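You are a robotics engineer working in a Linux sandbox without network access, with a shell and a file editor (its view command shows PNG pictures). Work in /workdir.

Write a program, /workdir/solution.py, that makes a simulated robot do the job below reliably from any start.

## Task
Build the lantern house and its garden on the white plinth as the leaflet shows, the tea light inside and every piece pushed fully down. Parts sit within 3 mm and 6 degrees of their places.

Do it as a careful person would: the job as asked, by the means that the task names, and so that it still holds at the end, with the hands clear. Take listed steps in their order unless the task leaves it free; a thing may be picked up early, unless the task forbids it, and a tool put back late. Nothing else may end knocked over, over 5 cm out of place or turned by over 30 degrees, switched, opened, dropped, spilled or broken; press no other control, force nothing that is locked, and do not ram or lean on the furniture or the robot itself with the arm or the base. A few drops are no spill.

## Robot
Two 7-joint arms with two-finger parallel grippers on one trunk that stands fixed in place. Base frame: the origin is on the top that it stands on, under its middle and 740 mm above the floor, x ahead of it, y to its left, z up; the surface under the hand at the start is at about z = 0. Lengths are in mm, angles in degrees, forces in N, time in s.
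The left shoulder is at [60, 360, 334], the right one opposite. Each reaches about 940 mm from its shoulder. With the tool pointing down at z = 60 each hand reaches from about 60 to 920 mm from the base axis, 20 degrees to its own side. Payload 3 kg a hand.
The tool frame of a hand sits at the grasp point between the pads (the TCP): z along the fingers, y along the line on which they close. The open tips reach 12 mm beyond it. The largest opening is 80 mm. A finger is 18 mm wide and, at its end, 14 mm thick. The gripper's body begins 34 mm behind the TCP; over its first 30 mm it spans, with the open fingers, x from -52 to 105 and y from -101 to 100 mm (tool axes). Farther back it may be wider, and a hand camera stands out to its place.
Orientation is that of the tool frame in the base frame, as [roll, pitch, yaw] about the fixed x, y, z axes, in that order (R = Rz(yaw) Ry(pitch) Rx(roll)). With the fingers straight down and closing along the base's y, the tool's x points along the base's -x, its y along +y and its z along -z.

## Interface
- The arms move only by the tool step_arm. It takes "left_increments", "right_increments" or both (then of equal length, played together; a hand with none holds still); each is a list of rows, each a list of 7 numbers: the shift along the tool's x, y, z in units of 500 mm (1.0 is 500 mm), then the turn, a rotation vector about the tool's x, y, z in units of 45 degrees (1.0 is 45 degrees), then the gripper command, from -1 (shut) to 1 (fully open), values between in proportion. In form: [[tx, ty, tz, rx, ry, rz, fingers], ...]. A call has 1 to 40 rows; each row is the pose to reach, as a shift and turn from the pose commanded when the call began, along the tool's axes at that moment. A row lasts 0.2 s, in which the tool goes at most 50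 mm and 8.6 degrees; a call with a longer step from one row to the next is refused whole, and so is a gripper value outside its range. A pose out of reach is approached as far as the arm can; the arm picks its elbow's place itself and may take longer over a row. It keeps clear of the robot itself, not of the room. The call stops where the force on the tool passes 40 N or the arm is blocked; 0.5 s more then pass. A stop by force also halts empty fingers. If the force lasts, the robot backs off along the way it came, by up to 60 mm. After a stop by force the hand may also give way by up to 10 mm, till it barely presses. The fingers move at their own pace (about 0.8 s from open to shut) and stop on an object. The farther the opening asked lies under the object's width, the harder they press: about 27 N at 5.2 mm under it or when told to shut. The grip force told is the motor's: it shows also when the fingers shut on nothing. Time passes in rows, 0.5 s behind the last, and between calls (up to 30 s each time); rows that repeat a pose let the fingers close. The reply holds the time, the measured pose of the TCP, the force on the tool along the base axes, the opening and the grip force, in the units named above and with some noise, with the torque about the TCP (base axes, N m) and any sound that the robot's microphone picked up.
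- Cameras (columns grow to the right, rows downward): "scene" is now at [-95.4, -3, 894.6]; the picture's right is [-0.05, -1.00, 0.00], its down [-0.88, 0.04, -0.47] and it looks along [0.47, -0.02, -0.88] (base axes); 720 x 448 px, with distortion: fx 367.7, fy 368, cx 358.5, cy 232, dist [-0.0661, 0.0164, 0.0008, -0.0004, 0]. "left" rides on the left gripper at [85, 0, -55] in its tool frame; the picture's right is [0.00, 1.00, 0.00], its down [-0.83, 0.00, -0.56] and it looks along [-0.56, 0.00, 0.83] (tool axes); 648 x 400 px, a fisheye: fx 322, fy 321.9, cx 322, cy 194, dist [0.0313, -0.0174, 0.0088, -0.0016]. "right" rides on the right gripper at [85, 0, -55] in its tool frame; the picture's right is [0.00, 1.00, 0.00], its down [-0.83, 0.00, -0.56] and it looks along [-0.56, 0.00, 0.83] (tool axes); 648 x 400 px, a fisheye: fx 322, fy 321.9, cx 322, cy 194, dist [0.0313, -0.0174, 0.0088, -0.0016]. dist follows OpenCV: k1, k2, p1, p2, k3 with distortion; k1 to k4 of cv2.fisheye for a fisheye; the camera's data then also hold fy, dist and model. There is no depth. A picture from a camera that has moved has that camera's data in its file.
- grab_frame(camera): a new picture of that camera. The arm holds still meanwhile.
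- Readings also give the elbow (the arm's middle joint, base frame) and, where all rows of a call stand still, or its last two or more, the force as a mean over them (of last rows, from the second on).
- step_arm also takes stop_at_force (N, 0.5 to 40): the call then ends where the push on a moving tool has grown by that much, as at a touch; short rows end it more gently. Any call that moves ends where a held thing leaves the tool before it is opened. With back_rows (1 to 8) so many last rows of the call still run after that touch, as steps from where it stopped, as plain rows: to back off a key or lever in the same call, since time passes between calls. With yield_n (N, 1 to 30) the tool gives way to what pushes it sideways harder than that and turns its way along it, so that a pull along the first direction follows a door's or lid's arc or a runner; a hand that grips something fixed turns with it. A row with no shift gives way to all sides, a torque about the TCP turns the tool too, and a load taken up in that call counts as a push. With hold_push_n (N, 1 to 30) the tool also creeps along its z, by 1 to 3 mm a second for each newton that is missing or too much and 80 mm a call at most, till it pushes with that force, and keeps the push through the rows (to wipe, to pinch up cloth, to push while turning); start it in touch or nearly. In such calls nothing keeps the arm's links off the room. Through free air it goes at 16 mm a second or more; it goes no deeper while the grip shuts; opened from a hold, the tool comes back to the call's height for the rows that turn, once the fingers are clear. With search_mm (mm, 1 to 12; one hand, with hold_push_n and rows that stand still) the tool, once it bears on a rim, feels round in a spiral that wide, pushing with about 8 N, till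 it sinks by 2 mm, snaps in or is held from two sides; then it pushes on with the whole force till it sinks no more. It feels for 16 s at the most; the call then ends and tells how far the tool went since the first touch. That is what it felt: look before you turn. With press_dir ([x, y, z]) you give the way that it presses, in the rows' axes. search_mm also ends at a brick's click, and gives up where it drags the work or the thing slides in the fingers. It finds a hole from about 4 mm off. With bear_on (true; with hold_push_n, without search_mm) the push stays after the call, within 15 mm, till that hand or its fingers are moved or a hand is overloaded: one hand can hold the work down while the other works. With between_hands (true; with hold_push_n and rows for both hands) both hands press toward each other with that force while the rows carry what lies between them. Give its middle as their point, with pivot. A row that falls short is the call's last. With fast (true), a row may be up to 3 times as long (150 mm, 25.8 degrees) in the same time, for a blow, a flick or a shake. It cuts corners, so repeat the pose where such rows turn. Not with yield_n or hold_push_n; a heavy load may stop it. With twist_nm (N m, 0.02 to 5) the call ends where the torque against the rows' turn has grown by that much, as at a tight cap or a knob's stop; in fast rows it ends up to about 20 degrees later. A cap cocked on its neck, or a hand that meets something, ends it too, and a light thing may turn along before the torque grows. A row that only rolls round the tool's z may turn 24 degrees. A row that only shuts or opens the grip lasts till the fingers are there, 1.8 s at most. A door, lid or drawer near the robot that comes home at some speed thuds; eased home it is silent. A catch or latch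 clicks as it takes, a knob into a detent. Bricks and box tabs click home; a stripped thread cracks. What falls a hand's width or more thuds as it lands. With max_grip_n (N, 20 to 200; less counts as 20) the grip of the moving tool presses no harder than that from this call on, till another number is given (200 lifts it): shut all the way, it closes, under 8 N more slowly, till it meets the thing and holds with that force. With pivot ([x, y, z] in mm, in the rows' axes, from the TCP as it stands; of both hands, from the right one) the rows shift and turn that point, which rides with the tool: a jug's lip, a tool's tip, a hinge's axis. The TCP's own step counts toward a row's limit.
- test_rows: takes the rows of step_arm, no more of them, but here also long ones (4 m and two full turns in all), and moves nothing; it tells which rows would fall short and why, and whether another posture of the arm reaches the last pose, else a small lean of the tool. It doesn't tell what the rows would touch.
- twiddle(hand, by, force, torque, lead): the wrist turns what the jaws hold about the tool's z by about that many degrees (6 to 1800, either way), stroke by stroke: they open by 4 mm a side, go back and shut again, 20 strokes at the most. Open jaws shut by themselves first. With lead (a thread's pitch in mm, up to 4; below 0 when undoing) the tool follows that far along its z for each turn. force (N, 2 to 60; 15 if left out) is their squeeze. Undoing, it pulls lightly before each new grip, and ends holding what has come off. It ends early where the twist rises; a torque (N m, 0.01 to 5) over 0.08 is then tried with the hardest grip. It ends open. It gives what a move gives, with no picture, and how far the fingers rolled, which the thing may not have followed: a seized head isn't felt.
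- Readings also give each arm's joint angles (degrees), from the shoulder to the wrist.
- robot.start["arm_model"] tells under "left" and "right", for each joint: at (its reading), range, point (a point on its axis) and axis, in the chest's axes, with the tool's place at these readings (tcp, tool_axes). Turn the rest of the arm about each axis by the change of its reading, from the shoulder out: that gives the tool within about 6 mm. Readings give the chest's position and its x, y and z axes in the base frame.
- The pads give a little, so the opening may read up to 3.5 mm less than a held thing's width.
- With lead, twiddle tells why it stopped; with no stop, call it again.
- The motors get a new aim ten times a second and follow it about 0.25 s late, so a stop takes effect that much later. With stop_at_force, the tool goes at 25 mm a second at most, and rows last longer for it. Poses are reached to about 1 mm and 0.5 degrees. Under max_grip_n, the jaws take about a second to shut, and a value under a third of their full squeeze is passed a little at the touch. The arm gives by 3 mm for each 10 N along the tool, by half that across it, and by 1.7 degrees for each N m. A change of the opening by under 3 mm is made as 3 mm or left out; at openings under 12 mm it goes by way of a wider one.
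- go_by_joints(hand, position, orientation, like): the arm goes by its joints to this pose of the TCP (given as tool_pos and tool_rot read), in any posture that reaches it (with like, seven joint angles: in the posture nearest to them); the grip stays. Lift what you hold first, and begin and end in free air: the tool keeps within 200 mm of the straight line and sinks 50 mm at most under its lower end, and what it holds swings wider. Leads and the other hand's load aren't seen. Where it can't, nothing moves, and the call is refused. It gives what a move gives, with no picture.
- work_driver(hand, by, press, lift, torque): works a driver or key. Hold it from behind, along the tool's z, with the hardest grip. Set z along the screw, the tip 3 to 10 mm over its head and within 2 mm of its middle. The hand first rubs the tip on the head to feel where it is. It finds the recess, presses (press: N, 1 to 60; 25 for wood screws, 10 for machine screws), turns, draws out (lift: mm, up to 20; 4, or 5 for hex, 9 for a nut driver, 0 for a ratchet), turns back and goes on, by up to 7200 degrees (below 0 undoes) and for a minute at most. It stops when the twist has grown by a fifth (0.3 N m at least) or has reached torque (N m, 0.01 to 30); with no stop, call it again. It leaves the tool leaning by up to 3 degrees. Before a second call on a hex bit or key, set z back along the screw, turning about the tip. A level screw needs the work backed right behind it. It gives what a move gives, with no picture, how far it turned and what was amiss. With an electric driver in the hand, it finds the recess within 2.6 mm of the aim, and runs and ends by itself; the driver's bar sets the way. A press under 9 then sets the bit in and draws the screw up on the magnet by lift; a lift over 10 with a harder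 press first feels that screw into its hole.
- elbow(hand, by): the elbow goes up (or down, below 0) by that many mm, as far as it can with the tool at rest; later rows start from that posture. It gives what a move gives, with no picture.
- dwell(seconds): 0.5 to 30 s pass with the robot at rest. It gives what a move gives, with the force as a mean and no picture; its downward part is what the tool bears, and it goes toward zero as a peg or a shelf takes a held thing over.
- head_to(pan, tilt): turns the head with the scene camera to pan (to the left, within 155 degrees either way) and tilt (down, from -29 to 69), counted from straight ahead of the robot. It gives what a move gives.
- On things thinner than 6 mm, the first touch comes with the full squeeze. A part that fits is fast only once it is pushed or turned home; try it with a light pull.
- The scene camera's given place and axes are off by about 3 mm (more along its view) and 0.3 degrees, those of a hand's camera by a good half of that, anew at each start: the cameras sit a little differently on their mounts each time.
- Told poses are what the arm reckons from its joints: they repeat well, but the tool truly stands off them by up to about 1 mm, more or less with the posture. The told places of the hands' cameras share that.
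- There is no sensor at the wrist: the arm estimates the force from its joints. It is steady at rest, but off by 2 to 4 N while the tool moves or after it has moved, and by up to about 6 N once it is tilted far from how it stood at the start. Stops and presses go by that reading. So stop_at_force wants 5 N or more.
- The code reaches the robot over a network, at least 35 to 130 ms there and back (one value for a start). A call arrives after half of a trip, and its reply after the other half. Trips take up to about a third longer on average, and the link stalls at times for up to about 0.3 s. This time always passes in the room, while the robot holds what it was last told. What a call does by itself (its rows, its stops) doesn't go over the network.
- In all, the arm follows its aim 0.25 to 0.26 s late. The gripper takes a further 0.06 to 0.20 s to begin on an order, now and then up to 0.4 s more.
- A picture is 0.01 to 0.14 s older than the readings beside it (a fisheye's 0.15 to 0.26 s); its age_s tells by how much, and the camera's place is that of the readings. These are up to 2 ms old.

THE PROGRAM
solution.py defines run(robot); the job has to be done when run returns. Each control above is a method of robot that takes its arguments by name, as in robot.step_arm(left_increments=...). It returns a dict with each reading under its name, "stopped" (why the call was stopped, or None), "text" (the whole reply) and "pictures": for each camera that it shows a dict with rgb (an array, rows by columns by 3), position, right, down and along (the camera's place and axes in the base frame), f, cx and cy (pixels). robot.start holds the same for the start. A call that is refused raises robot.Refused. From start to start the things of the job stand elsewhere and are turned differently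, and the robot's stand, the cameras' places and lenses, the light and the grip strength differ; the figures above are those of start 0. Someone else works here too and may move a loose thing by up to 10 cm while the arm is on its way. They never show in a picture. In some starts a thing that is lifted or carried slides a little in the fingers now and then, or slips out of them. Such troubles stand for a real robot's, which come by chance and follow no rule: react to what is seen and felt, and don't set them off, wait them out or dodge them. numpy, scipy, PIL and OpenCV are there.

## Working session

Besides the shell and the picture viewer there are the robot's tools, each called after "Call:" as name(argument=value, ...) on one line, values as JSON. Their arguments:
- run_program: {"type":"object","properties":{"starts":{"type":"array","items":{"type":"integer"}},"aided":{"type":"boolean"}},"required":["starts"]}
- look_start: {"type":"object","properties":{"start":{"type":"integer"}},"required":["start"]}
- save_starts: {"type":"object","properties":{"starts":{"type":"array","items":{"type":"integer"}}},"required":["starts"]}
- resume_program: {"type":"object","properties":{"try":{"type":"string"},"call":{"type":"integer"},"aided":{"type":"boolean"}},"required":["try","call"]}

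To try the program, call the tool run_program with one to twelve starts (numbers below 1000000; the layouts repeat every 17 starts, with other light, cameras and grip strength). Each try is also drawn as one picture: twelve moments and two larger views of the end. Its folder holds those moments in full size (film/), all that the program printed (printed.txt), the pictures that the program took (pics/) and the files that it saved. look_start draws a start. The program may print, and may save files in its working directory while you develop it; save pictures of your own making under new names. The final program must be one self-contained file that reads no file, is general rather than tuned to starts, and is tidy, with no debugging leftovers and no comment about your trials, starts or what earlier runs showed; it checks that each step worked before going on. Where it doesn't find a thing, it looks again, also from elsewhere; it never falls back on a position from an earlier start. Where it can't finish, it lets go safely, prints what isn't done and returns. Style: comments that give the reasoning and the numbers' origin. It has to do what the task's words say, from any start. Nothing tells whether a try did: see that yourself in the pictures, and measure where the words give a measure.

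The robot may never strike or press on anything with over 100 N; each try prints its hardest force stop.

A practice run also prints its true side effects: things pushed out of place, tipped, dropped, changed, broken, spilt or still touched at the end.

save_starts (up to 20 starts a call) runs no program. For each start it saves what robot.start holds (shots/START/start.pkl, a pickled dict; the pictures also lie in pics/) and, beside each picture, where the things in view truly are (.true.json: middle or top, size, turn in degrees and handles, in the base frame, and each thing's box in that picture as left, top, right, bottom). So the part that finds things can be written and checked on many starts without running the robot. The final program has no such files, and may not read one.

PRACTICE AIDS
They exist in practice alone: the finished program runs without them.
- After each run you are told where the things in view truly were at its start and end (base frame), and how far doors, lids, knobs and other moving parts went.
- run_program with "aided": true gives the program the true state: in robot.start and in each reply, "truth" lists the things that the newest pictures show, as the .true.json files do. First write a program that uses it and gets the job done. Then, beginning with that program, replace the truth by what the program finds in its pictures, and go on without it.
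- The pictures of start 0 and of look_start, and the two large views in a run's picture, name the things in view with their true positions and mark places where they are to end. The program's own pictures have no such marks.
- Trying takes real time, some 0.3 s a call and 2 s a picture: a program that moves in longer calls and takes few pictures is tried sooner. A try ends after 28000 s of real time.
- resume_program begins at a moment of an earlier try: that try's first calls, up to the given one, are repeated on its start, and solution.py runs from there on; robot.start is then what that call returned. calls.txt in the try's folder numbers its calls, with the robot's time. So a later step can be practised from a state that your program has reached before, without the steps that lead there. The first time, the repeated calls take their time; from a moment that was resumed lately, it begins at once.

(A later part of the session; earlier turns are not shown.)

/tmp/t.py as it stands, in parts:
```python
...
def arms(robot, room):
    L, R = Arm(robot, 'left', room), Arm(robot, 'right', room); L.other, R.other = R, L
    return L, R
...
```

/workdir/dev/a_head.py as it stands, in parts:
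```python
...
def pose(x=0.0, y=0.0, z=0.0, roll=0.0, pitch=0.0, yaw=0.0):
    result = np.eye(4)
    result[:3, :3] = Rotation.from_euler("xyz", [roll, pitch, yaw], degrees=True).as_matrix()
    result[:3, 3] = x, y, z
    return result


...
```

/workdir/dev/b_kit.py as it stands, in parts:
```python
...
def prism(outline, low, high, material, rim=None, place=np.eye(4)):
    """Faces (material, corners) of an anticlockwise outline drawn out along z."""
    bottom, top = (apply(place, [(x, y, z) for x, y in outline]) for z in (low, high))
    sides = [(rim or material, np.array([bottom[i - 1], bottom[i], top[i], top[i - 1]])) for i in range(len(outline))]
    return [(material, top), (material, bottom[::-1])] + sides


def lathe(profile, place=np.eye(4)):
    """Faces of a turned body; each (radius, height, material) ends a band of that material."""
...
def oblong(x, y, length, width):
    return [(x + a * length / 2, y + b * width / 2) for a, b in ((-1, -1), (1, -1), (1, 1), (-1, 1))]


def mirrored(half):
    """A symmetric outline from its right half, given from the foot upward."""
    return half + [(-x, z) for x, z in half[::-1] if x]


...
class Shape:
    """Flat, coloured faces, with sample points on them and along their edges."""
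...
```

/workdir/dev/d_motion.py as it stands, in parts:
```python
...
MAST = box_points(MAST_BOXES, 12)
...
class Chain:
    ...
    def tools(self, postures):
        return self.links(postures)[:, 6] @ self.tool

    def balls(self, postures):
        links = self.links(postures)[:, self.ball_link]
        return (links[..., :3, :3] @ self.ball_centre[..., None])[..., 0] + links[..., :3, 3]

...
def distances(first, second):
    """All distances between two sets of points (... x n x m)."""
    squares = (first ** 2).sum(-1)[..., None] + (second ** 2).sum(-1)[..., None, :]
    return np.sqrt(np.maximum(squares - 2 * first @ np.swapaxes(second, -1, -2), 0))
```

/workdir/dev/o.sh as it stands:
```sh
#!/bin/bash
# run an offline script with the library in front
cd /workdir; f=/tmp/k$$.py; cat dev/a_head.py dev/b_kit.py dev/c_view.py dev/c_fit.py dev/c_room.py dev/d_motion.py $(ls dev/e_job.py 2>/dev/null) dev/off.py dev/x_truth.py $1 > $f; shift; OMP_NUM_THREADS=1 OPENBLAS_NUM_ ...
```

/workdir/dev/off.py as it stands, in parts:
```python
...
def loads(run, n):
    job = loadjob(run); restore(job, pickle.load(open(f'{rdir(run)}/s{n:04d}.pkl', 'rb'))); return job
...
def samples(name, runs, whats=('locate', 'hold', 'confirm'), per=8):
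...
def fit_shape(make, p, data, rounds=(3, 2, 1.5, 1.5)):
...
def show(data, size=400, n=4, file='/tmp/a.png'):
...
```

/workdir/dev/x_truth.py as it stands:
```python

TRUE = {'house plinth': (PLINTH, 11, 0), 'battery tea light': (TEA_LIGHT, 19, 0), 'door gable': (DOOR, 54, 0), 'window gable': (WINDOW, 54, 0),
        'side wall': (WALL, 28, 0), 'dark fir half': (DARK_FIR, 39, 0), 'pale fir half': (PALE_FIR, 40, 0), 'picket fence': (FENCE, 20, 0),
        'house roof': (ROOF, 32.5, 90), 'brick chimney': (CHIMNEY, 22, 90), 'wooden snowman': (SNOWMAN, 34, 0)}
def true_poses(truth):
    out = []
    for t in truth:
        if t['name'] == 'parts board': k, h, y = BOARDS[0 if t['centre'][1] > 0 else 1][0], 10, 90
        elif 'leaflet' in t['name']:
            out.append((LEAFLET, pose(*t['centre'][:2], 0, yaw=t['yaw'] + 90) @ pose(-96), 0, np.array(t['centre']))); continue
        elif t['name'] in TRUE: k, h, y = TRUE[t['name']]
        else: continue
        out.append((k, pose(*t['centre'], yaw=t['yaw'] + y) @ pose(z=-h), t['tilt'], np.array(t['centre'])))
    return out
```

Call:
run_program(starts=[1,2,3,5,6,7,9,12], aided=true)

```text
start 1: the program ran to its end; ended at 616 s after 356 calls; force stops 0; side effects: none; picture: runs/019_start1/film.png
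truly, at the start (base frame, mm): house plinth middle [293.0, -21.0, 11.0], turned 1.0 degrees; battery tea light middle [218.0, 243.0, 24.0], turned 114.0 degrees; door gable middle [440.0, 245.0, 62.0], turned -90.0 degrees; window gable middle [505.0, 245.0, 62.0], turned -90.0 degrees; side wall middle [310.0, 245.0, 36.0], turned -90.0 degrees; dark fir half middle [375.0, 375.0, 47.0], turned -90.0 degrees; pale fir half middle [440.0, -385.0, 48.0], turned -90.0 degrees; picket fence middle [310.0, -385.0, 28.0], turned -90.0 degrees; side wall middle [375.0, 245.0, 36.0], turned -90.0 degrees; dark fir half middle [440.0, 375.0, 47.0], turned -90.0 degrees; pale fir half middle [500.0, -385.0, 48.0], turned -90.0 degrees; picket fence middle [370.0, -385.0, 28.0], turned -90.0 degrees; house roof middle [440.0, -260.0, 41.0], turned -90.0 degrees; brick chimney middle [551.0, -341.0, 12.0], turned -122.0 degrees; wooden snowman middle [334.0, -150.0, 13.0], turned -21.0 degrees; house leaflet middle [630.0, -5.0, 133.0], turned -90.0 degrees
truly, at the end (base frame, mm): house plinth middle [293.0, -21.0, 11.0], turned 1.0 degrees; door gable middle [293.0, -35.0, 60.0], turned -179.0 degrees; window gable middle [291.0, 37.0, 60.0], turned 1.0 degrees; side wall middle [332.0, 1.0, 46.0], turned -89.0 degrees; dark fir half middle [375.0, 375.0, 47.0], turned -90.0 degrees; pale fir half middle [440.0, -385.0, 48.0], turned -90.0 degrees; picket fence middle [310.0, -385.0, 28.0], turned -90.0 degrees; side wall middle [252.0, 0.0, 46.0], turned -89.0 degrees; dark fir half middle [440.0, 375.0, 47.0], turned -90.0 degrees; pale fir half middle [500.0, -385.0, 48.0], turned -90.0 degrees; picket fence middle [370.0, -385.0, 28.0], turned -90.0 degrees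; house roof middle [292.0, 0.0, 103.0], turned -179.0 degrees; brick chimney middle [551.0, -341.0, 12.0], turned -122.0 degrees; wooden snowman middle [334.0, -150.0, 13.0], turned -21.0 degrees; parts board middle [380.0, -310.0, 10.0], turned -90.0 degrees; parts board middle [381.0, 300.0, 10.0], turned -90.0 degrees
the door gable has slid in the fingers.
no chimney can be reached.
no chimney can be reached.
no chimney can be reached.
no chimney can be reached.
no chimney can be reached.
Stopped, as no chimney can be reached. Not done: chimney, dark fir half, dark fir half, pale fir half, pale fir half, pi

start 2: the program ran to its end; ended at 906 s after 491 calls; force stops 0; side effects: none; picture: runs/019_start2/film.png
truly, at the start (base frame, mm): house plinth middle [284.0, -58.0, 11.0], turned -15.0 degrees; battery tea light middle [200.0, 239.0, 27.0], turned 177.0 degrees; door gable middle [390.0, 195.0, 62.0], turned -90.0 degrees; window gable middle [455.0, 195.0, 62.0], turned -90.0 degrees; side wall middle [260.0, 195.0, 36.0], turned -90.0 degrees; dark fir half middle [325.0, 325.0, 47.0], turned -90.0 degrees; pale fir half middle [390.0, -435.0, 48.0], turned -90.0 degrees; picket fence middle [260.0, -435.0, 28.0], turned -90.0 degrees; side wall middle [325.0, 195.0, 36.0], turned -90.0 degrees; dark fir half middle [390.0, 325.0, 47.0], turned -90.0 degrees; pale fir half middle [450.0, -435.0, 48.0], turned -90.0 degrees; picket fence middle [320.0, -435.0, 28.0], turned -90.0 degrees; house roof middle [374.0, -287.0, 41.0], turned -72.0 degrees; brick chimney middle [255.0, -335.0, 30.0], turned -90.0 degrees; wooden snowman middle [291.0, -427.0, 42.0], turned 175.0 degrees; house leaflet middle [586.0, -55.0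, 133.0], turned -91.0 degrees
truly, at the end (base frame, mm): house plinth middle [285.0, -57.0, 11.0], turned -16.0 degrees; door gable middle [281.0, -70.0, 60.0], turned 165.0 degrees; window gable middle [300.0, -1.0, 60.0], turned -16.0 degrees; side wall middle [329.0, -46.0, 46.0], turned -106.0 degrees; dark fir half middle [394.0, -46.0, 45.0], turned -16.0 degrees; pale fir half middle [390.0, -435.0, 48.0], turned -90.0 degrees; picket fence middle [260.0, -435.0, 28.0], turned -90.0 degrees; side wall middle [252.0, -25.0, 46.0], turned -106.0 degrees; dark fir half middle [198.0, 9.0, 45.0], turned -15.0 degrees; pale fir half middle [450.0, -435.0, 48.0], turned -90.0 degrees; picket fence middle [320.0, -435.0, 28.0], turned -90.0 degrees; house roof middle [291.0, -36.0, 103.0], turned 164.0 degrees; brick chimney middle [290.0, -36.0, 134.0], turned -16.0 degrees; wooden snowman middle [291.0, -427.0, 42.0], turned 175.0 degrees; parts board middle [330.0, -360.0, 10.0], turned -90.0 degrees
the left arm finds no free way.
the left arm did not arrive (out of reach).
no pale fir half can be reached.
no pale fir half can be reached.
no pale fir half can be reached.
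no pale fir half can be reached.
Stopped, as no pale fir half can be reached. Not done: pale fir half, pale fir half, picket fence, picket fence, snowman

start 3: the program ran to its end; ended at 849 s after 470 calls; force stops 0; side effects: none; picture: runs/019_start3/film.png
truly, at the start (base frame, mm): house plinth middle [299.0, -50.0, 11.0], turned -93.0 degrees; battery tea light middle [187.0, 193.0, 27.0], turned 91.0 degrees; door gable middle [390.0, 195.0, 62.0], turned -90.0 degrees; window gable middle [455.0, 195.0, 62.0], turned -90.0 degrees; side wall middle [260.0, 195.0, 36.0], turned -90.0 degrees; dark fir half middle [325.0, 325.0, 47.0], turned -90.0 degrees; pale fir half middle [390.0, -435.0, 48.0], turned -90.0 degrees; picket fence middle [260.0, -435.0, 28.0], turned -90.0 degrees; side wall middle [325.0, 195.0, 36.0], turned -90.0 degrees; dark fir half middle [390.0, 325.0, 47.0], turned -90.0 degrees; pale fir half middle [450.0, -435.0, 48.0], turned -90.0 degrees; picket fence middle [320.0, -435.0, 28.0], turned -90.0 degrees; house roof middle [390.0, -310.0, 41.0], turned -90.0 degrees; brick chimney middle [255.0, -335.0, 30.0], turned -90.0 degrees; wooden snowman middle [283.0, -265.0, 42.0], turned 167.0 degrees; house leaflet middle [580.0, -55.0, 133.0], turned -90.0 degrees
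truly, at the end (base frame, mm): house plinth middle [299.0, -50.0, 11.0], turned -93.0 degrees; door gable middle [285.0, -49.0, 60.0], turned -93.0 degrees; window gable middle [357.0, -53.0, 60.0], turned -93.0 degrees; side wall middle [319.0, -91.0, 46.0], turned 177.0 degrees; dark fir half middle [334.0, -154.0, 45.0], turned -93.0 degrees; pale fir half middle [390.0, -435.0, 48.0], turned -90.0 degrees; picket fence middle [260.0, -435.0, 28.0], turned -90.0 degrees; side wall middle [323.0, -11.0, 46.0], turned 177.0 degrees; dark fir half middle [344.0, 50.0, 45.0], turned 87.0 degrees; pale fir half middle [450.0, -435.0, 48.0], turned -90.0 degrees; picket fence middle [320.0, -435.0, 28.0], turned -90.0 degrees; house roof middle [322.0, -51.0, 103.0], turned -93.0 degrees; brick chimney middle [322.0, -51.0, 134.0], turned -93.0 degrees; wooden snowman middle [283.0, -265.0, 42.0], turned 167.0 degrees; parts board middle [330.0, -360.0, 10.0], turned -90.0 degrees
no pale fir half can be reached.
no pale fir half can be reached.
no pale fir half can be reached.
no pale fir half can be reached.
no pale fir half can be reached.
no pale fir half can be reached.
Stopped, as no pale fir half can be reached. Not done: pale fir half, pale fir half, picket fence, picket fence, snowman

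start 5: the program ran to its end; ended at 887 s after 485 calls; force stops 0; side effects: none; picture: runs/019_start5/film.png
truly, at the start (base frame, mm): house plinth middle [305.0, 58.0, 11.0], turned -161.0 degrees; battery tea light middle [228.0, 333.0, 24.0], turned 11.0 degrees; door gable middle [447.0, 352.0, 62.0], turned -86.0 degrees; window gable middle [512.0, 356.0, 62.0], turned -86.0 degrees; side wall middle [318.0, 343.0, 36.0], turned -86.0 degrees; dark fir half middle [374.0, 477.0, 47.0], turned -86.0 degrees; pale fir half middle [440.0, -335.0, 48.0], turned -90.0 degrees; picket fence middle [310.0, -335.0, 28.0], turned -90.0 degrees; side wall middle [383.0, 348.0, 36.0], turned -86.0 degrees; dark fir half middle [439.0, 482.0, 47.0], turned -86.0 degrees; pale fir half middle [500.0, -335.0, 48.0], turned -90.0 degrees; picket fence middle [370.0, -335.0, 28.0], turned -90.0 degrees; house roof middle [440.0, -210.0, 41.0], turned -90.0 degrees; brick chimney middle [305.0, -235.0, 30.0], turned -90.0 degrees; wooden snowman middle [354.0, -231.0, 42.0], turned -38.0 degrees; house leaflet middle [630.0, 45.0, 133.0], turned -90.0 degrees
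truly, at the end (base frame, mm): house plinth middle [305.0, 58.0, 11.0], turned -161.0 degrees; door gable middle [301.0, 71.0, 60.0], turned -161.0 degrees; window gable middle [324.0, 3.0, 60.0], turned -161.0 degrees; side wall middle [275.0, 25.0, 46.0], turned -71.0 degrees; dark fir half middle [222.0, -12.0, 45.0], turned 18.0 degrees; pale fir half middle [440.0, -335.0, 48.0], turned -90.0 degrees; picket fence middle [310.0, -335.0, 28.0], turned -90.0 degrees; side wall middle [350.0, 50.0, 46.0], turned -71.0 degrees; dark fir half middle [415.0, 53.0, 45.0], turned -162.0 degrees; pale fir half middle [500.0, -335.0, 48.0], turned -90.0 degrees; picket fence middle [370.0, -335.0, 28.0], turned -90.0 degrees; house roof middle [313.0, 37.0, 103.0], turned -161.0 degrees; brick chimney middle [313.0, 36.0, 134.0], turned -161.0 degrees; wooden snowman middle [354.0, -231.0, 42.0], turned -38.0 degrees; parts board middle [383.0, 403.0, 10.0], turned -86.0 degrees; parts board middle [380.0, -260.0, 10.0], turned -90.0 degrees
the left arm did not arrive (stopped (left hand): the held thing left the
no pale fir half can be reached.
no pale fir half can be reached.
no pale fir half can be reached.
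no pale fir half can be reached.
no pale fir half can be reached.
Stopped, as no pale fir half can be reached. Not done: pale fir half, pale fir half, picket fence, picket fence, snowman

start 6: the program ran to its end; ended at 818 s after 361 calls; force stops 0; side effects: none; picture: runs/019_start6/film.png
truly, at the start (base frame, mm): house plinth middle [287.0, 27.0, 11.0], turned -167.0 degrees; battery tea light middle [215.0, 376.0, 27.0], turned 19.0 degrees; door gable middle [390.0, 295.0, 62.0], turned -90.0 degrees; window gable middle [455.0, 295.0, 62.0], turned -90.0 degrees; side wall middle [260.0, 295.0, 36.0], turned -90.0 degrees; dark fir half middle [325.0, 425.0, 47.0], turned -90.0 degrees; pale fir half middle [423.0, -389.0, 48.0], turned -87.0 degrees; picket fence middle [294.0, -396.0, 28.0], turned -87.0 degrees; side wall middle [325.0, 295.0, 36.0], turned -90.0 degrees; dark fir half middle [390.0, 425.0, 47.0], turned -90.0 degrees; pale fir half middle [483.0, -386.0, 48.0], turned -87.0 degrees; picket fence middle [353.0, -393.0, 28.0], turned -87.0 degrees; house roof middle [417.0, -265.0, 41.0], turned -87.0 degrees; brick chimney middle [313.0, -317.0, 30.0], turned -33.0 degrees; wooden snowman middle [280.0, -232.0, 43.0], turned -87.0 degrees; house leaflet middle [580.0, 45.0, 133.0], turned -90.0 degrees
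truly, at the end (base frame, mm): house plinth middle [287.0, 27.0, 11.0], turned -167.0 degrees; battery tea light middle [293.0, 5.0, 37.0], turned -61.0 degrees; door gable middle [342.0, 278.0, 47.0], turned -90.0 degrees; window gable middle [455.0, 295.0, 62.0], turned -90.0 degrees; side wall middle [260.0, 295.0, 36.0], turned -90.0 degrees; dark fir half middle [325.0, 425.0, 47.0], turned -90.0 degrees; pale fir half middle [423.0, -389.0, 48.0], turned -87.0 degrees; picket fence middle [294.0, -396.0, 28.0], turned -87.0 degrees; side wall middle [323.0, 295.0, 36.0], turned -90.0 degrees; dark fir half middle [390.0, 425.0, 47.0], turned -90.0 degrees; pale fir half middle [483.0, -386.0, 48.0], turned -87.0 degrees; picket fence middle [353.0, -393.0, 28.0], turned -87.0 degrees; house roof middle [417.0, -265.0, 41.0], turned -87.0 degrees; brick chimney middle [313.0, -317.0, 30.0], turned -33.0 degrees; wooden snowman middle [280.0, -232.0, 43.0], turned -87.0 degrees; parts board middle [330.0, 350.0, 10.0], turned -90.0 degrees
the right arm did not arrive (stopped (right hand): the held thing left t
the door gable is not where it was.
the door gable is not where it was.
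the door gable is not where it was.
the door gable is not where it was.
no door gable can be reached.
Stopped, as the door gable is not where it was. Not done: door gable, window gable, side wall, side wall, roof, chimney,

start 7: the program ran to its end; ended at 806 s after 465 calls; force stops 0; side effects: none; picture: runs/019_start7/film.png
truly, at the start (base frame, mm): house plinth middle [277.0, -92.0, 11.0], turned 29.0 degrees; battery tea light middle [149.0, 199.0, 19.0], turned 12.0 degrees; door gable middle [474.0, 196.0, 62.0], turned -90.0 degrees; window gable middle [539.0, 196.0, 62.0], turned -90.0 degrees; side wall middle [344.0, 197.0, 36.0], turned -90.0 degrees; dark fir half middle [410.0, 327.0, 47.0], turned -90.0 degrees; pale fir half middle [440.0, -485.0, 48.0], turned -90.0 degrees; picket fence middle [310.0, -485.0, 28.0], turned -90.0 degrees; side wall middle [409.0, 197.0, 36.0], turned -90.0 degrees; dark fir half middle [475.0, 326.0, 47.0], turned -90.0 degrees; pale fir half middle [500.0, -485.0, 48.0], turned -90.0 degrees; picket fence middle [370.0, -485.0, 28.0], turned -90.0 degrees; house roof middle [449.0, -335.0, 41.0], turned -84.0 degrees; brick chimney middle [346.0, -422.0, 30.0], turned 117.0 degrees; wooden snowman middle [316.0, -276.0, 34.0], turned 126.0 degrees; parts board middle [380.0, -410.0, 10.0], turned -90.0 degrees
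truly, at the end (base frame, mm): house plinth middle [279.0, -92.0, 11.0], turned 28.0 degrees; door gable middle [286.0, -104.0, 60.0], turned -152.0 degrees; window gable middle [252.0, -41.0, 60.0], turned -152.0 degrees; side wall middle [304.0, -54.0, 46.0], turned -62.0 degrees; dark fir half middle [350.0, -9.0, 45.0], turned 28.0 degrees; pale fir half middle [440.0, -485.0, 48.0], turned -90.0 degrees; picket fence middle [310.0, -485.0, 28.0], turned -90.0 degrees; side wall middle [233.0, -92.0, 46.0], turned -62.0 degrees; dark fir half middle [171.0, -105.0, 45.0], turned 29.0 degrees; pale fir half middle [500.0, -485.0, 48.0], turned -90.0 degrees; picket fence middle [370.0, -485.0, 28.0], turned -90.0 degrees; house roof middle [269.0, -73.0, 103.0], turned -152.0 degrees; brick chimney middle [269.0, -73.0, 134.0], turned 28.0 degrees; wooden snowman middle [316.0, -276.0, 34.0], turned 126.0 degrees; parts board middle [380.0, -410.0, 10.0], turned -90.0 degrees
no pale fir half can be reached.
no pale fir half can be reached.
no pale fir half can be reached.
no pale fir half can be reached.
no pale fir half can be reached.
no pale fir half can be reached.
Stopped, as no pale fir half can be reached. Not done: pale fir half, pale fir half, picket fence, picket fence, snowman

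start 9: the program ran to its end; ended at 826 s after 457 calls; force stops 0; side effects: none; picture: runs/019_start9/film.png
truly, at the start (base frame, mm): house plinth middle [279.0, 101.0, 11.0], turned -145.0 degrees; door gable middle [436.0, 397.0, 62.0], turned -99.0 degrees; window gable middle [501.0, 388.0, 62.0], turned -99.0 degrees; side wall middle [308.0, 417.0, 36.0], turned -99.0 degrees; dark fir half middle [392.0, 536.0, 47.0], turned -99.0 degrees; pale fir half middle [440.0, -285.0, 48.0], turned -90.0 degrees; picket fence middle [310.0, -285.0, 28.0], turned -90.0 degrees; side wall middle [372.0, 407.0, 36.0], turned -99.0 degrees; dark fir half middle [456.0, 526.0, 47.0], turned -99.0 degrees; pale fir half middle [500.0, -285.0, 48.0], turned -90.0 degrees; picket fence middle [370.0, -285.0, 28.0], turned -90.0 degrees; house roof middle [440.0, -160.0, 41.0], turned -90.0 degrees; brick chimney middle [356.0, -216.0, 30.0], turned -147.0 degrees; wooden snowman middle [295.0, -213.0, 21.0], turned 177.0 degrees; house leaflet middle [630.0, 95.0, 133.0], turned -90.0 degrees; parts board middle [385.0, 461.0, 10.0], turned -99.0 degrees
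truly, at the end (base frame, mm): house plinth middle [279.0, 100.0, 11.0], turned -145.0 degrees; door gable middle [272.0, 112.0, 60.0], turned -145.0 degrees; window gable middle [313.0, 53.0, 60.0], turned -145.0 degrees; side wall middle [259.0, 59.0, 46.0], turned 125.0 degrees; dark fir half middle [219.0, 9.0, 45.0], turned 35.0 degrees; pale fir half middle [440.0, -285.0, 48.0], turned -90.0 degrees; picket fence middle [310.0, -285.0, 28.0], turned -90.0 degrees; side wall middle [325.0, 105.0, 46.0], turned -55.0 degrees; dark fir half middle [386.0, 126.0, 45.0], turned 35.0 degrees; pale fir half middle [500.0, -285.0, 48.0], turned -90.0 degrees; picket fence middle [370.0, -285.0, 28.0], turned -90.0 degrees; house roof middle [292.0, 82.0, 103.0], turned 35.0 degrees; brick chimney middle [292.0, 82.0, 134.0], turned -145.0 degrees; wooden snowman middle [295.0, -213.0, 21.0], turned 177.0 degrees; parts board middle [385.0, 461.0, 10.0], turned -99.0 degrees
no pale fir half can be reached.
no pale fir half can be reached.
no pale fir half can be reached.
no pale fir half can be reached.
no pale fir half can be reached.
no pale fir half can be reached.
Stopped, as no pale fir half can be reached. Not done: pale fir half, pale fir half, picket fence, picket fence, snowman

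start 12: the program ran to its end; ended at 757 s after 459 calls; force stops 0; side effects: none; picture: runs/019_start12/film.png
truly, at the start (base frame, mm): house plinth middle [343.0, -87.0, 11.0], turned 6.0 degrees; battery tea light middle [132.0, 231.0, 19.0], turned 127.0 degrees; door gable middle [440.0, 145.0, 62.0], turned -90.0 degrees; window gable middle [505.0, 145.0, 62.0], turned -90.0 degrees; side wall middle [310.0, 145.0, 36.0], turned -90.0 degrees; dark fir half middle [375.0, 275.0, 47.0], turned -90.0 degrees; pale fir half middle [440.0, -485.0, 48.0], turned -90.0 degrees; picket fence middle [310.0, -485.0, 28.0], turned -90.0 degrees; side wall middle [375.0, 145.0, 36.0], turned -90.0 degrees; dark fir half middle [440.0, 275.0, 47.0], turned -90.0 degrees; pale fir half middle [500.0, -485.0, 48.0], turned -90.0 degrees; picket fence middle [370.0, -485.0, 28.0], turned -90.0 degrees; house roof middle [440.0, -360.0, 41.0], turned -90.0 degrees; brick chimney middle [529.0, -387.0, 30.0], turned -88.0 degrees; wooden snowman middle [316.0, -352.0, 42.0], turned 76.0 degrees; parts board middle [380.0, -410.0, 10.0], turned -90.0 degrees
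truly, at the end (base frame, mm): house plinth middle [343.0, -87.0, 11.0], turned 6.0 degrees; door gable middle [345.0, -101.0, 60.0], turned -174.0 degrees; window gable middle [337.0, -29.0, 60.0], turned -174.0 degrees; side wall middle [381.0, -61.0, 46.0], turned -84.0 degrees; dark fir half middle [441.0, -37.0, 45.0], turned 6.0 degrees; pale fir half middle [440.0, -485.0, 48.0], turned -90.0 degrees; picket fence middle [310.0, -485.0, 28.0], turned -90.0 degrees; side wall middle [301.0, -69.0, 46.0], turned -84.0 degrees; dark fir half middle [238.0, -58.0, 45.0], turned -174.0 degrees; pale fir half middle [500.0, -485.0, 48.0], turned -90.0 degrees; picket fence middle [370.0, -485.0, 28.0], turned -90.0 degrees; house roof middle [341.0, -64.0, 103.0], turned -174.0 degrees; brick chimney middle [341.0, -65.0, 134.0], turned 6.0 degrees; wooden snowman middle [316.0, -352.0, 42.0], turned 76.0 degrees; parts board middle [380.0, -410.0, 10.0], turned -90.0 degrees
no pale fir half can be reached.
no pale fir half can be reached.
no pale fir half can be reached.
no pale fir half can be reached.
no pale fir half can be reached.
no pale fir half can be reached.
Stopped, as no pale fir half can be reached. Not done: pale fir half, pale fir half, picket fence, picket fence, snowman
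```

```bash
cd /workdir; grep -h "^  confirm" runs/019_*/log.txt | sed 's/TRUE d//; s/tilt.*//' | sort -k2,3 -s | awk '{print}' | cut -c11-140 | head -90
```

```text
chimney [308, 309] [s0.74 c0.89 g0.56 e0.74] [ 1.5  0.1  0.1  0.2 -2.7  0.3]  [-0.5 -1.5 -0. ] 
chimney [308, 309] [s0.75 c0.87 g0.54 e0.68] [ 1.9  0.4  0.  -0.  -1.9 -0.1]  [-1.3  0.7  0.2] 
chimney [311, 312] [s0.74 c0.92 g0.81 e0.71] [-1.1 -0.2 -0.3 -1.   0.1  0.3]  [-1.   0.8 -0. ] 
chimney [314, 315] [s0.75 c0.87 g0.54 e0.66] [ 1.2  0.2 -0.6 -0.5 -0.5 -0.1]  [-0.9 -0.3  0.1] 
chimney [337, 338] [s0.76 c0.77 g0.45 e0.71] [ 0.3  0.1  0.1 -0.4  1.8 -0.5]  [0.  0.6 0. ] 
chimney [340, 341] [s0.74 c0.86 g0.52 e0.72] [-2.4 -0.3 -0.3 -0.3  2.6  1. ]  [ 1.2  1.3 -0. ] 
dark fir half [344, 345] [s0.87 c0.87 g0.74 e0.86] [ 1.1  0.   0.7  0.1 -0.  -0. ]  [-0.8 -0.3  0.1] 
dark fir half [382, 383] [s0.86 c0.85 g0.72 e0.86] [ 0.5  0.2 -0.4  0.  -0.1 -0.2]  [-0.5 -0.1 -0. ] 
dark fir half [376, 377] [s0.83 c0.87 g0.75 e0.87] [ 0.1  0.3  0.4  0.   0.1 -0. ]  [0.2 0.6 0.1] 
dark fir half [414, 415] [s0.86 c0.77 g0.60 e0.67] [ 0.6 -0.9 -0.  -0.7 -0.6 -0.7]  [ 0.5  0.4 -0. ] 
dark fir half [354, 355] [s0.69 c0.88 g0.78 e0.88] [-0.3 -0.2 -0.4 -0.4  0.3  0.3]  [-1.8 -1.3  0.2] 
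dark fir half [393, 394] [s0.80 c0.82 g0.76 e0.83] [-0.1  0.3 -0.   0.1  0.   0.1]  [-0.4 -1.1  0.2] 
dark fir half [372, 373] [s0.86 c0.85 g0.75 e0.84] [-0.4 -0.2  0.1  0.   0.4 -0. ]  [ 0.7  0.5 -0. ] 
dark fir half [409, 410] [s0.85 c0.90 g0.84 e0.87] [-0.1 -0.2 -0.  -0.3 -0.2 -1. ]  [-0.5  0.3  0.1] 
dark fir half [347, 348] [s0.86 c0.80 g0.64 e0.78] [ 0.6  1.2  1.1  0.5  0.6 -0.5]  [-0.7 -0.1  0.2] 
dark fir half [386, 387] [s0.83 c0.84 g0.61 e0.72] [ 1.4 -0.1  1.5 -0.   0.3  0.7]  [-0.4  0.5 -0. ] 
dark fir half [344, 345] [s0.86 c0.86 g0.76 e0.85] [-0.5  0.2  0.4  0.3  0.2 -0. ]  [ 0.3 -0.1  0.1] 
dark fir half [381, 382] [s0.86 c0.83 g0.74 e0.70] [-0.2  0.1 -0.1  0.  -0.2  0.1]  [-0.8 -0.9  0.1] 
door gable [125, 126] [s0.89 c0.81 g0.76 e0.79] [ 0.2  0.   0.  -0.1 -0.2 -0.2]  [0.5 0.1 0. ] 
door gable [118, 119] [s0.91 c0.83 g0.78 e0.80] [ 0.3 -0.2  0.4 -0.  -0.3 -0.1]  [-0.2 -0.5  0. ] 
door gable [120, 121] [s0.91 c0.81 g0.75 e0.82] [ 0.1 -0.4  0.4 -0.2  0.1  0.4]  [ 0.5 -0.7  0. ] 
door gable [119, 120] [s0.87 c0.86 g0.80 e0.77] [-0.2  0.3  0.3  0.2  0.3  0.1]  [-1.  -0.3  0.1] 
door gable [117, 118] [s0.86 c0.82 g0.79 e0.76] [-0.6  0.3  1.   0.1  0.3 -0.1]  [-0.5  0.5  0.2] 
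door gable [103, 104] [s0.91 c0.86 g0.82 e0.85] [ 0.3  0.   0.2  0.  -0.3 -0.1]  [-0.5 -0.1  0.1] 
door gable [112, 113] [s0.87 c0.84 g0.80 e0.77] [ 0.4  0.4  1.   0.2 -0.3  0.1]  [-0.4 -1.   0.3] 
roof [267, 268] [s0.97 c0.94 g0.66 e0.69] [-0.2  0.2  0.9 -0.1 -0.3 -0. ]  [-1.1 -0.8  0.6] 
roof [270, 271] [s0.97 c0.94 g0.69 e0.72] [ 1.3 -0.2  0.4 -0.  -0.2 -0. ]  [-0.5 -1.2  0.6] 
roof [270, 271] [s0.98 c0.95 g0.66 e0.76] [-0.8  0.2  0.5  0.1  0.1 -0. ]  [-0.4  0.4  0.8] 
roof [273, 274] [s0.96 c0.96 g0.77 e0.69] [ 1.3 -0.3  0.4 -0.1  0.  -0. ]  [-1.1 -0.3  0.6] 
roof [280, 281] [s1.00 c0.93 g0.70 e0.74] [-1.4 -0.5  0.2  0.1  0.1  0. ]  [0.2 1.2 0.7] 
roof [281, 282] [s0.97 c0.95 g0.61 e0.67] [-1.3  0.1  0.2  0.1 -0.1 -0. ]  [0.2 0.7 0.6] 
roof [297, 298] [s0.97 c0.94 g0.68 e0.76] [ 2.   0.4  0.7 -0.1  0.   0. ]  [-0.9  1.6  0.7] 
side wall [200, 201] [s0.81 c0.86 g0.77 e0.74] [ 0.6  0.2  0.1  0.2 -0.   0.4]  [ 0.8 -0.3  0. ] 
side wall [238, 239] [s0.79 c0.57 g0.41 e0.70] [ 0.1 -0.  -0.1  0.2 -0.2  0.1]  [-0.1  0.2 -0. ] 
side wall [192, 193] [s0.84 c0.86 g0.77 e0.83] [ 0.4 -0.2  0.1 -0.1  0.   0.1]  [ 0.1 -0.5  0.1] 
side wall [229, 230] [s0.77 c0.64 g0.54 e0.77] [-0.1 -0.1 -0.2 -0.   0.2 -0.1]  [-0.4 -0.4  0. ] 
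side wall [198, 199] [s0.84 c0.87 g0.76 e0.82] [ 0.5  0.3  0.1  0.1  0.1 -0.1]  [0.1 0.8 0. ] 
side wall [235, 236] [s0.78 c0.52 g0.38 e0.68] [-0.5 -0.6  0.   0.   0.  -0.1]  [-0.3  2.1 -0.2] 
side wall [194, 195] [s0.84 c0.64 g0.59 e0.78] [ 0.4 -0.1 -0.1 -0.1  0.   0.1]  [-0.8 -1.1  0.1] 
side wall [231, 232] [s0.85 c0.85 g0.71 e0.78] [-0.1 -0.2 -0.2 -0.2 -0.1  0.2]  [-1.  -0.4  0.1] 
side wall [191, 192] [s0.78 c0.70 g0.51 e0.73] [ 0.  -0.1 -0.  -0.  -0.2  0.2]  [-0.7 -0.2 -0.1] 
side wall [231, 232] [s0.84 c0.88 g0.76 e0.85] [0.5 0.2 0.1 0.  0.  0.1]  [-1.6  0.2  0.2] 
side wall [177, 178] [s0.89 c0.88 g0.76 e0.78] [ 0.1 -0.3  0.3  0.2 -0.1  0.2]  [-2.  -0.7  0.2] 
side wall [213, 214] [s0.84 c0.32 g0.27 e0.75] [-0.3  0.6  0.2  0.4  0.  -0.2]  [0.8 0.4 0.1] 
side wall [218, 221, 227] [s0.87 c0.77 g0.67 e0.77] [-0.3  0.5  0.1  0.1  0.  -0.1]  [ 0.3  0.6 -0.1] 
side wall [191, 192] [s0.76 c0.60 g0.47 e0.66] [ 0.5 -0.4  0.1 -0.4  0.  -0. ]  [-0.1 -0.1  0.3] 
side wall [228, 229] [s0.84 c0.91 g0.80 e0.80] [-0.4 -0.2  0.1 -0.2 -0.2 -0.1]  [ 0.8 -0.3  0.3] 
tea light [69, 70] [s0.89 c0.84 g0.15 e0.77] [ 0.9  0.5  0.4  0.1 -0.2  0.9]  [ 0.3 -0.3  0.1] 
tea light [83, 84] [s0.92 c0.83 g0.14 e0.77] [ 1.2  0.4  0.4  0.  -1.1 -1.1]  [-0.8 -1.   0.3] 
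tea light [85, 86] [s0.89 c0.77 g0.12 e0.75] [ 0.4  0.7 -0.1  1.  -0.3 -0.7]  [-0.2  0.2  0.1] 
tea light [82, 83] [s0.91 c0.86 g0.15 e0.80] [-0.9 -0.1  0.3 -0.4 -0.2  0.6]  [-1.4 -1.8 -0.3] 
tea light [82, 83] [s0.90 c0.82 g0.26 e0.66] [-0.6  0.   0.3  0.   0.3 -0.8]  [-2.   0.4  0.1] 
tea light [78, 79] [s0.94 c0.89 g0.26 e0.82] [-0.8  0.9 -0.3  0.7  0.2 -0.8]  [-2.8  0.2  0.3] 
tea light [69, 70] [s0.90 c0.84 g0.16 e0.73] [ 1.3  0.2  0.3  0.3 -0.9 -0.2]  [-1.4 -0.4  0.5] 
tea light [78, 79] [s0.92 c0.87 g0.16 e0.79] [ 0.2  0.4  0.3  0.1 -1.  -0.1]  [-0.4 -0.1  0.3] 
window gable [163, 164] [s0.91 c0.81 g0.74 e0.85] [ 0.3  0.3  0.6  0.2 -0.2 -0.4]  [ 1.3 -0.2  0. ] 
window gable [154, 155] [s0.90 c0.82 g0.76 e0.79] [-0.1  0.   0.5 -0.1  0.2  0.2]  [-0.6 -0.7  0. ] 
window gable [159, 160] [s0.91 c0.81 g0.76 e0.79] [ 0.   0.4  0.5  0.1  0.3 -0.5]  [0.5 0.8 0.1] 
window gable [156, 157] [s0.86 c0.82 g0.77 e0.86] [-0.1  0.2  0.3 -0.1 -0.1  0.1]  [-1.2 -0.9  0.1] 
window gable [153, 154] [s0.91 c0.87 g0.82 e0.82] [ 0.2  0.3  0.2  0.1 -0.1  0. ]  [-0.7  0.6  0.1] 
window gable [140, 141] [s0.90 c0.81 g0.73 e0.82] [-0.  -0.4  0.4 -0.2  0.   0.2]  [-0.3 -0.1  0.2] 
window gable [147, 148] [s0.91 c0.85 g0.78 e0.85] [-0.1  0.3  0.3  0.2  0.1 -0. ]  [-0.  -0.2  0.1] 
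```

```bash
cd /workdir; grep -B6 -A14 "held thing" runs/019_start5/log.txt | cut -c1-190 | head -40; echo; grep -B4 -A10 "held thing" runs/019_start6/log.txt | cut -c1-190 | head -24; echo;  grep -B3 -A3 "has slid" runs/019_start1/log.txt | cut -c1-190; grep -B4 -A1 "no free way\|not arrive" runs/019_start2/log.txt | cut -c1-190
```

```text
  confirm side wall [231, 232] [s0.84 c0.88 g0.76 e0.85] [0.5 0.2 0.1 0.  0.  0.1] TRUE d [-1.6  0.2  0.2] tilt 0 dyaw -0.4
== #233 roof t=416.2 cpu=62
  locate* roof [240, 244] True [s0.97 c0.91 g0.88 e0.77] [ 438.4 -210.5   40.8] yaw -180 lean 1 TRUE d [-1.6 -0.5 -0.2] tilt 0 dyaw 0.1 [6.1 4.6 1.7] 1.7s
  plan 1.5 ('left', 4, 24, 0, 2) 0.2s
  locate roof [240, 244, 252] True [s0.97 c0.94 g0.90 e0.81] [ 440.7 -209.1   41. ] yaw 180 lean 0 TRUE d [0.7 0.9 0. ] tilt 0 dyaw -0.1 [6.3] 0.2s
  #255 take w 2.9 [s0.98 c0.99 g0.95 e0.87]
    #258 go_by_joints ['heard: thud', 'stopped (left hand): the held thing left the tool; the commanded pose is now the measured one']
Trying again, as the left arm did not arrive (stopped (left hand): the held thing left the tool; the commanded pose is now the measured one).
== #258 roof t=455.8 cpu=66
  locate* roof [262] True [s0.92 c0.83 g0.71 e0.79] [ 432.7 -155.1   44.1] yaw 146 lean 3 TRUE d [-0.3  1.9  3.1] tilt 0 dyaw 0.1 [5.9 4.4 3.6] 1.1s
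  locate* roof [265, 268] True [s0.94 c0.96 g0.92 e0.84] [ 432.3 -157.    41.2] yaw -34 lean 0 TRUE d [-0.7  0.   0.2] tilt 0 dyaw -0.1 [6.5 4.7 2.5] 2.0s
  plan 1.4 ('left', 4, 24, 0, 2) 0.2s
  locate roof [265, 268, 275] True [s0.96 c0.97 g0.93 e0.85] [ 433.2 -156.3   41. ] yaw -34 lean 0 TRUE d [ 0.2  0.7 -0. ] tilt 0 dyaw -0.1 [6.6] 0.2s
  #278 take w 3.1 [s0.97 c0.99 g0.94 e0.88]
  hold roof [286, 287] [s0.83 c0.91 g0.56 e0.80] [0.3 0.2 3.4 0.2 0.2 0.1] w 2.9 TRUE d [-0.1  0.1  1.3] tilt 0 dyaw -0.4
      #288 {} [  0.6   0.4 -45.1  -0.    0.1   0. ] f [-2.8  0.1 -0.4] t 507.3
      #289 {} [ -0.2  -0.  -33.8  -0.    0.2   0. ] f [-2.3  0.2  0. ] t 508.7
      #290 {'stop_a': 6} [-0.8  0.4 -1.4 -0.   0.1 -0.1] f [-2.6 -0.1  3.4] t 511.1
      #291 {'hold_p': 5} [-0.5  0.5 -1.2 -0.  -0.  -0.1] f [-1.5  0.2  3.6] t 512.9
      #292 {'hold_p': 15} [-2.4  0.8 -1.1 -0.2 -0.3 -0.1] f [-3.5  0.4 15.5] t 515.1
      #293 {} [-2.5  0.8 -1.1 -0.2 -0.3 -0.1] f [-3.2  0.2 15.4] t 515.9
  confirm roof [297, 298] [s0.97 c0.94 g0.68 e0.76] [ 2.   0.4  0.7 -0.1  0.   0. ] TRUE d [-0.9  1.6  0.7] tilt 0 dyaw -0.4

  locate door gable [86] True [s0.92 c0.80 g0.72 e0.71] [390.2 294.7  63.7] yaw 90 lean 1 TRUE d [ 0.2 -0.3  1.7] tilt 0 dyaw -0.5 [5.3 5.3] 0.2s
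  plan 2.9 ('right', 4, 24, 0, 3) 0.6s
  locate door gable [86, 94] True [s0.92 c0.80 g0.69 e0.72] [389.5 293.7  63.2] yaw 90 lean 1 TRUE d [-0.5 -1.3  1.2] tilt 0 dyaw -0.2 [4.8 4.8] 0.4s
  #97 take w 3.3 [s0.52 c0.96 g0.47 e0.79]
    #100 go_by_joints ['stopped (right hand): the held thing left the tool; the commanded pose is now the measured one']
Trying again, as the right arm did not arrive (stopped (right hand): the held thing left the tool; the commanded pose is now the measured one).
== #100 door gable t=198.7 cpu=42
  locate* door gable [104] True [s0.46 c0.53 g0.09 e0.60] [357.1 289.4  10.7] yaw 90 lean 90 TRUE d [ 15.1  11.4 -36.3] tilt 45 [2.8 2.2 2.2] 1.0s
  locate* door gable [107, 110] False [s0.83 c0.70 g0.53 e0.29] [357.1 289.4  10.7] yaw 90 lean 90 TRUE d [ 15.1  11.4 -36.3] tilt 45 [3.1 2.1 2. ] 2.4s
Trying again, as the door gable is not where it was.
== #110 door gable t=219.0 cpu=48
  locate* door gable [113] False [s0.09 c0.96 g-0.01 e0.54] lost  [3.1 2.2 2.2] 1.0s
  locate* door gable [113, 116, 119] False [s0.14 c0.70 g-0.07 e0.53] lost  [2.8 2.2 1.9] 2.4s
  locate* door gable [113, 123, 126] True [s0.46 c0.50 g0.04 e0.59] [358.  288.4   9.6] yaw 91 lean 90 TRUE d [ 16.   10.4 -37.4] tilt 45 [2.8 2.8 2.6] 2.5s
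  locate* door gable [130, 133] False [s0.94 c0.84 g0.76 e0.44] [358.  288.4   9.6] yaw 91 lean 90 TRUE d [ 16.   10.4 -37.4] tilt 45 [4.7 2.  1.9] 2.3s
Trying again, as the door gable is not where it was.

    #102 step_arm ['the right tool went since the first touch: [-1.7, -0.5, -2.8]']
      #102 {'hold_p': 10, 'search': 3} [ 1.6  0.  -8.8 -0.  -0.5 -0.2] f [ 6.4 -0.5  9.8] t 194.5
  hold door gable [105, 106] [s0.85 c0.79 g0.72 e0.76] [ 0.4  0.2 -1.5  0.   5.   0.1] w 3.5 TRUE d [ 0.5  0.4 -0.2] tilt 5 dyaw -0.3
Trying again, as the door gable has slid in the fingers.
== #106 door gable t=197.1 cpu=38
  hold door gable [114, 115] [s0.89 c0.81 g0.72 e0.72] [-1.  -0.2 -0.2 -0.1 -0.  -0.1] w 3.5 TRUE d [1.6 1.  0.2] tilt 0 dyaw 0.1
      #116 {} [ -2.6  -0.3 -26.6   0.   -0.2  -0.1] f [ 0.6 -2.3  0.6] t 212.7
  plan 9.8 ('right', 9, 29, 15, 2) 6.9s
  locate tea light [50, 53, 60] True [s0.94 c0.74 g0.33 e0.88] [199.8 241.1  26.1] yaw 6 lean 0 TRUE d [-0.2  2.1 -0.9] tilt 0 [5.] 0.1s
    #62 step_arm ['stopped in row 8 (right hand): the force on the tool changed by as much as was asked; the commanded pose now l']
  #63 take w 8.0 [s0.91 c0.80 g0.33 e0.86]
  aim left the left arm finds no free way 1.7s
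Trying again, as the left arm finds no free way.
== #68 tea light t=149.2 cpu=46
--
REFUSED left [ 25.5  38.4  39.2  96.2 -42.9  67.8   7.7] [ 34.8  65.8  57.9  79.7 -57.3  66.1  10.4] [ -9.7 -40.9  -7.5 145.6  -5.2  75.1   1. ]
    #299 REFUSED go_by_joints: it found no way there; nothing moved
REFUSED left [ 31.5  50.9  46.4  88.  -48.1  66.1   8.3] [ 34.8  65.8  57.9  79.7 -57.3  66.1  10.4] [ -9.6 -40.8  -7.4 145.6  -5.1  75.    1. ]
    #300 step_arm ["left hand out of reach, approached as far as the arm can: row 8 (row 8: the arm would meet the robot's body; s"]
Trying again, as the left arm did not arrive (out of reach).
== #300 chimney t=523.2 cpu=86
```

```bash
cd /workdir; grep -h -B5 -A1 "'search'" runs/019_*/log.txt | grep -v "stopped in row" | cut -c1-150 | head -50;  cat > /tmp/b.py <<'EOF'
job=loads('019_start2',300); arm=job.arms[0]; c=arm.chain; print(arm.reply['text'].split('\n')[17])
for q in (arm.posture[None], np.array([[34.8,65.8,57.9,79.7,-57.3,66.1,10.4]])):
    print(q, c.tools(q)[0,:3,3]); B=c.balls(q)[0]; th=arm.other.chain.balls(arm.other.posture)[0]
    d=distances(B,MAST)-c.ball_radius[:,None]; i,j=np.unravel_index(d.argmin(),d.shape); print('mast',d.min(),i,B[i],MAST[j])
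    d=distances(B,th)-c.ball_radius[:,None]-c.ball_radius; print('other',d.min(),np.unravel_index(d.argmin(),d.shape))
EOF
dev/o.sh /tmp/b.py
```

```text
      #99 {} [  0.7   0.2 -14.8  -0.1   0.1  -0.4] f [ 1.1 -1.2  0.2] t 174.9
      #100 {'stop_a': 6} [  0.1  -0.2 -11.7  -0.    0.2  -0.4] f [ 1.3 -1.3  1. ] t 176.0
      #101 {'hold_p': 5} [ -0.3   0.3 -11.5  -0.    0.4   0.1] f [ 0.7 -1.9  6. ] t 177.7
    #102 step_arm ['the right tool went since the first touch: [-1.7, -0.5, -2.8]']
      #102 {'hold_p': 10, 'search': 3} [ 1.6  0.  -8.8 -0.  -0.5 -0.2] f [ 6.4 -0.5  9.8] t 194.5
  hold door gable [105, 106] [s0.85 c0.79 g0.72 e0.76] [ 0.4  0.2 -1.5  0.   5.   0.1] w 3.5 TRUE d [ 0.5  0.4 -0.2] tilt 5 dyaw -0.3
--
      #405 {} [ -0.7  -0.  -15.    0.   -0.2   0.2] f [0.1 0.  1.1] t 700.9
      #406 {'stop_a': 6} [ -0.5   0.1 -10.    0.   -0.2   0.1] f [-0.4  0.8  0.6] t 702.1
      #407 {'hold_p': 5} [-0.5  0.2 -4.2  0.  -0.2  0.1] f [0.9 0.6 1.5] t 703.9
    #408 step_arm ['the left tool went since the first touch: [1.3, 2.1, -1.0]']
      #408 {'hold_p': 10, 'search': 3} [-1.2  2.3  1.3  0.3 -0.1 -0.9] f [-5.5  1.2 13. ] t 721.2
      #409 {'hold_p': 15} [-1.6  2.1  1.3  0.  -0.1 -0.3] f [-4.1  2.  14.9] t 723.4
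--
      #377 {} [ -0.4   0.2 -15.4   0.1  -0.   -0.3] f [-0.4 -1.3  0.1] t 645.9
      #378 {'stop_a': 6} [ -0.6  -1.2 -11.8   0.2  -0.   -0.3] f [-0.2 -1.   2.5] t 647.1
      #379 {'hold_p': 5} [-0.8 -0.2 -7.4 -0.  -0.2 -0.3] f [ 0.1 -0.5  0.3] t 648.9
    #380 step_arm ['the left tool went since the first touch: [3.3, 1.2, -0.2]']
      #380 {'hold_p': 10, 'search': 3} [-4.2 -0.8  0.1 -0.4  0.2 -0.2] f [-5.7  3.4  8.9] t 666.5
      #381 {'hold_p': 15} [-4.2 -1.1  0.1 -0.4  0.2 -0.1] f [-5.3  4.8 14.7] t 668.6
--
      #372 {} [  0.8   0.  -14.4  -0.2  -0.3   0.1] f [ 0.2 -0.5 -0.1] t 629.6
      #373 {'stop_a': 6} [  0.6   0.5 -11.4  -0.1  -0.3   0.2] f [0.  0.2 1.6] t 630.8
      #374 {'hold_p': 5} [  0.7   0.6 -11.4  -0.2  -0.3   0.1] f [-0.6  0.5  4.4] t 632.6
      #375 {'hold_p': 10, 'search': 3} [-0.6 -0.7  0.2 -0.9 -0.3  0. ] f [-0.8  0.3  2. ] t 637.0
      #376 {'hold_p': 15} [-0.4 -0.3  0.3 -0.8 -0.2  0. ] f [-3.   1.3 15.3] t 639.2
right_elbow: [-84.1, -346.1, 627.1]
[[ 39.3  58.7  47.6  81.5 -47.   60.9   7. ]] [ 263.83 -328.88  103.12]
mast 156.44255993330069 10 [216.54 109.67 482.29] [ 25.  35. 400.]
other 16.80490705265882 (np.int64(16), np.int64(6))
[[ 34.8  65.8  57.9  79.7 -57.3  66.1  10.4]] [ 256.64 -334.47  102.19]
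mast 171.79821033095814 15 [ 202.2  -165.05  339.83] [ 25. -35. 340.]
other 18.649868399415197 (np.int64(16), np.int64(6))
```

```bash
cd /workdir; dev/o.sh dev/t_replay.py '019_start*' --hold > /tmp/r0.txt & cat > /tmp/a.py <<'EOF'
R=['019_start*']
def chim(w,cap,ch,top,slot,f,fx):
    return Shape(prism(mirrored([(2.2, slot), (2.2, f), (fx, 0), (w, 0), (w, ch)]), -w, w, "brick", place=pose(roll=90, yaw=90))+ prism(oblong(0, 0, cap, cap), ch, top, "white"), 2)
data=samples('chimney',R); fit_shape(chim,dict(w=11.01,cap=25.01,ch=39.5,top=44.01,slot=17,f=6,fx=9.5),data); D=data[:14]
def tea(r,h,r1,r2,z2,r3,z4):
    return Shape(lathe([(0, 0, ""), (r, 0, "white"), (r, h, "white"), (r1, h, "white"), (r2, z2, "yellow"), (r3, 31, "yellow"),(1, z4, "yellow"), (0, z4, "yellow")]), 2.5)
data=samples('tea light',R); fit_shape(tea,dict(r=19,h=18,r1=2.5,r2=4.5,z2=25,r3=3.3,z4=38),data)
show(D+data[:7],280,7)
EOF
dev/o.sh /tmp/a.py; wait; cat /tmp/r0.txt
```

```text
42 views; w 11.01->10.98(0.01), cap 25.01->24.40(0.04), ch 39.5->40.28(0.07), top 44.01->43.24(0.06), slot 17->16.47(0.13), f 6->6.40(0.14), fx 9.5->8.90(0.13)
  mean offs [ 0.   -0.06  0.1   0.05 -0.01 -0.05] rms [0.64 0.41 0.38 0.21 0.18 0.13] edges 0.834
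48 views; r 19->18.80(0.02), h 18->17.96(0.06), r1 2.5->2.30(0.04), r2 4.5->4.71(0.03), z2 25->25.25(0.12), r3 3.3->3.05(0.04), z4 38->37.63(0.08)
  mean offs [-0.31 -0.14  0.3  -0.01  0.01 -0.  ] rms [0.43 0.36 0.35 0.17 0.11 0.02] edges 0.769
hold    chimney         n  6 rms [0.63 0.73 0.59] z -0.39 max [0.95 1.28 1.  ] e 0.71 min 0.64
hold    dark fir half   n 12 rms [0.98 0.85 0.47] z 0.07 max [2.01 1.34 1.06] e 0.84 min 0.76
hold    door gable      n  8 rms [0.72 0.56 0.2 ] z 0.02 max [1.34 1.14 0.42] e 0.80 min 0.74
hold    roof            n  7 rms [0.34 0.96 1.15] z 1.09 max [0.88 1.84 1.59] e 0.73 min 0.65
hold    side wall       n 14 rms [0.71 0.66 0.53] z 0.48 max [1.23 0.99 0.84] e 0.89 min 0.79
hold    tea light       n  8 rms [1.17 0.66 0.64] z 0.32 max [1.6  1.09 1.4 ] e 0.70 min 0.63
hold    window gable    n  7 rms [0.64 0.51 0.32] z 0.28 max [1.28 0.77 0.49] e 0.83 min 0.79
```

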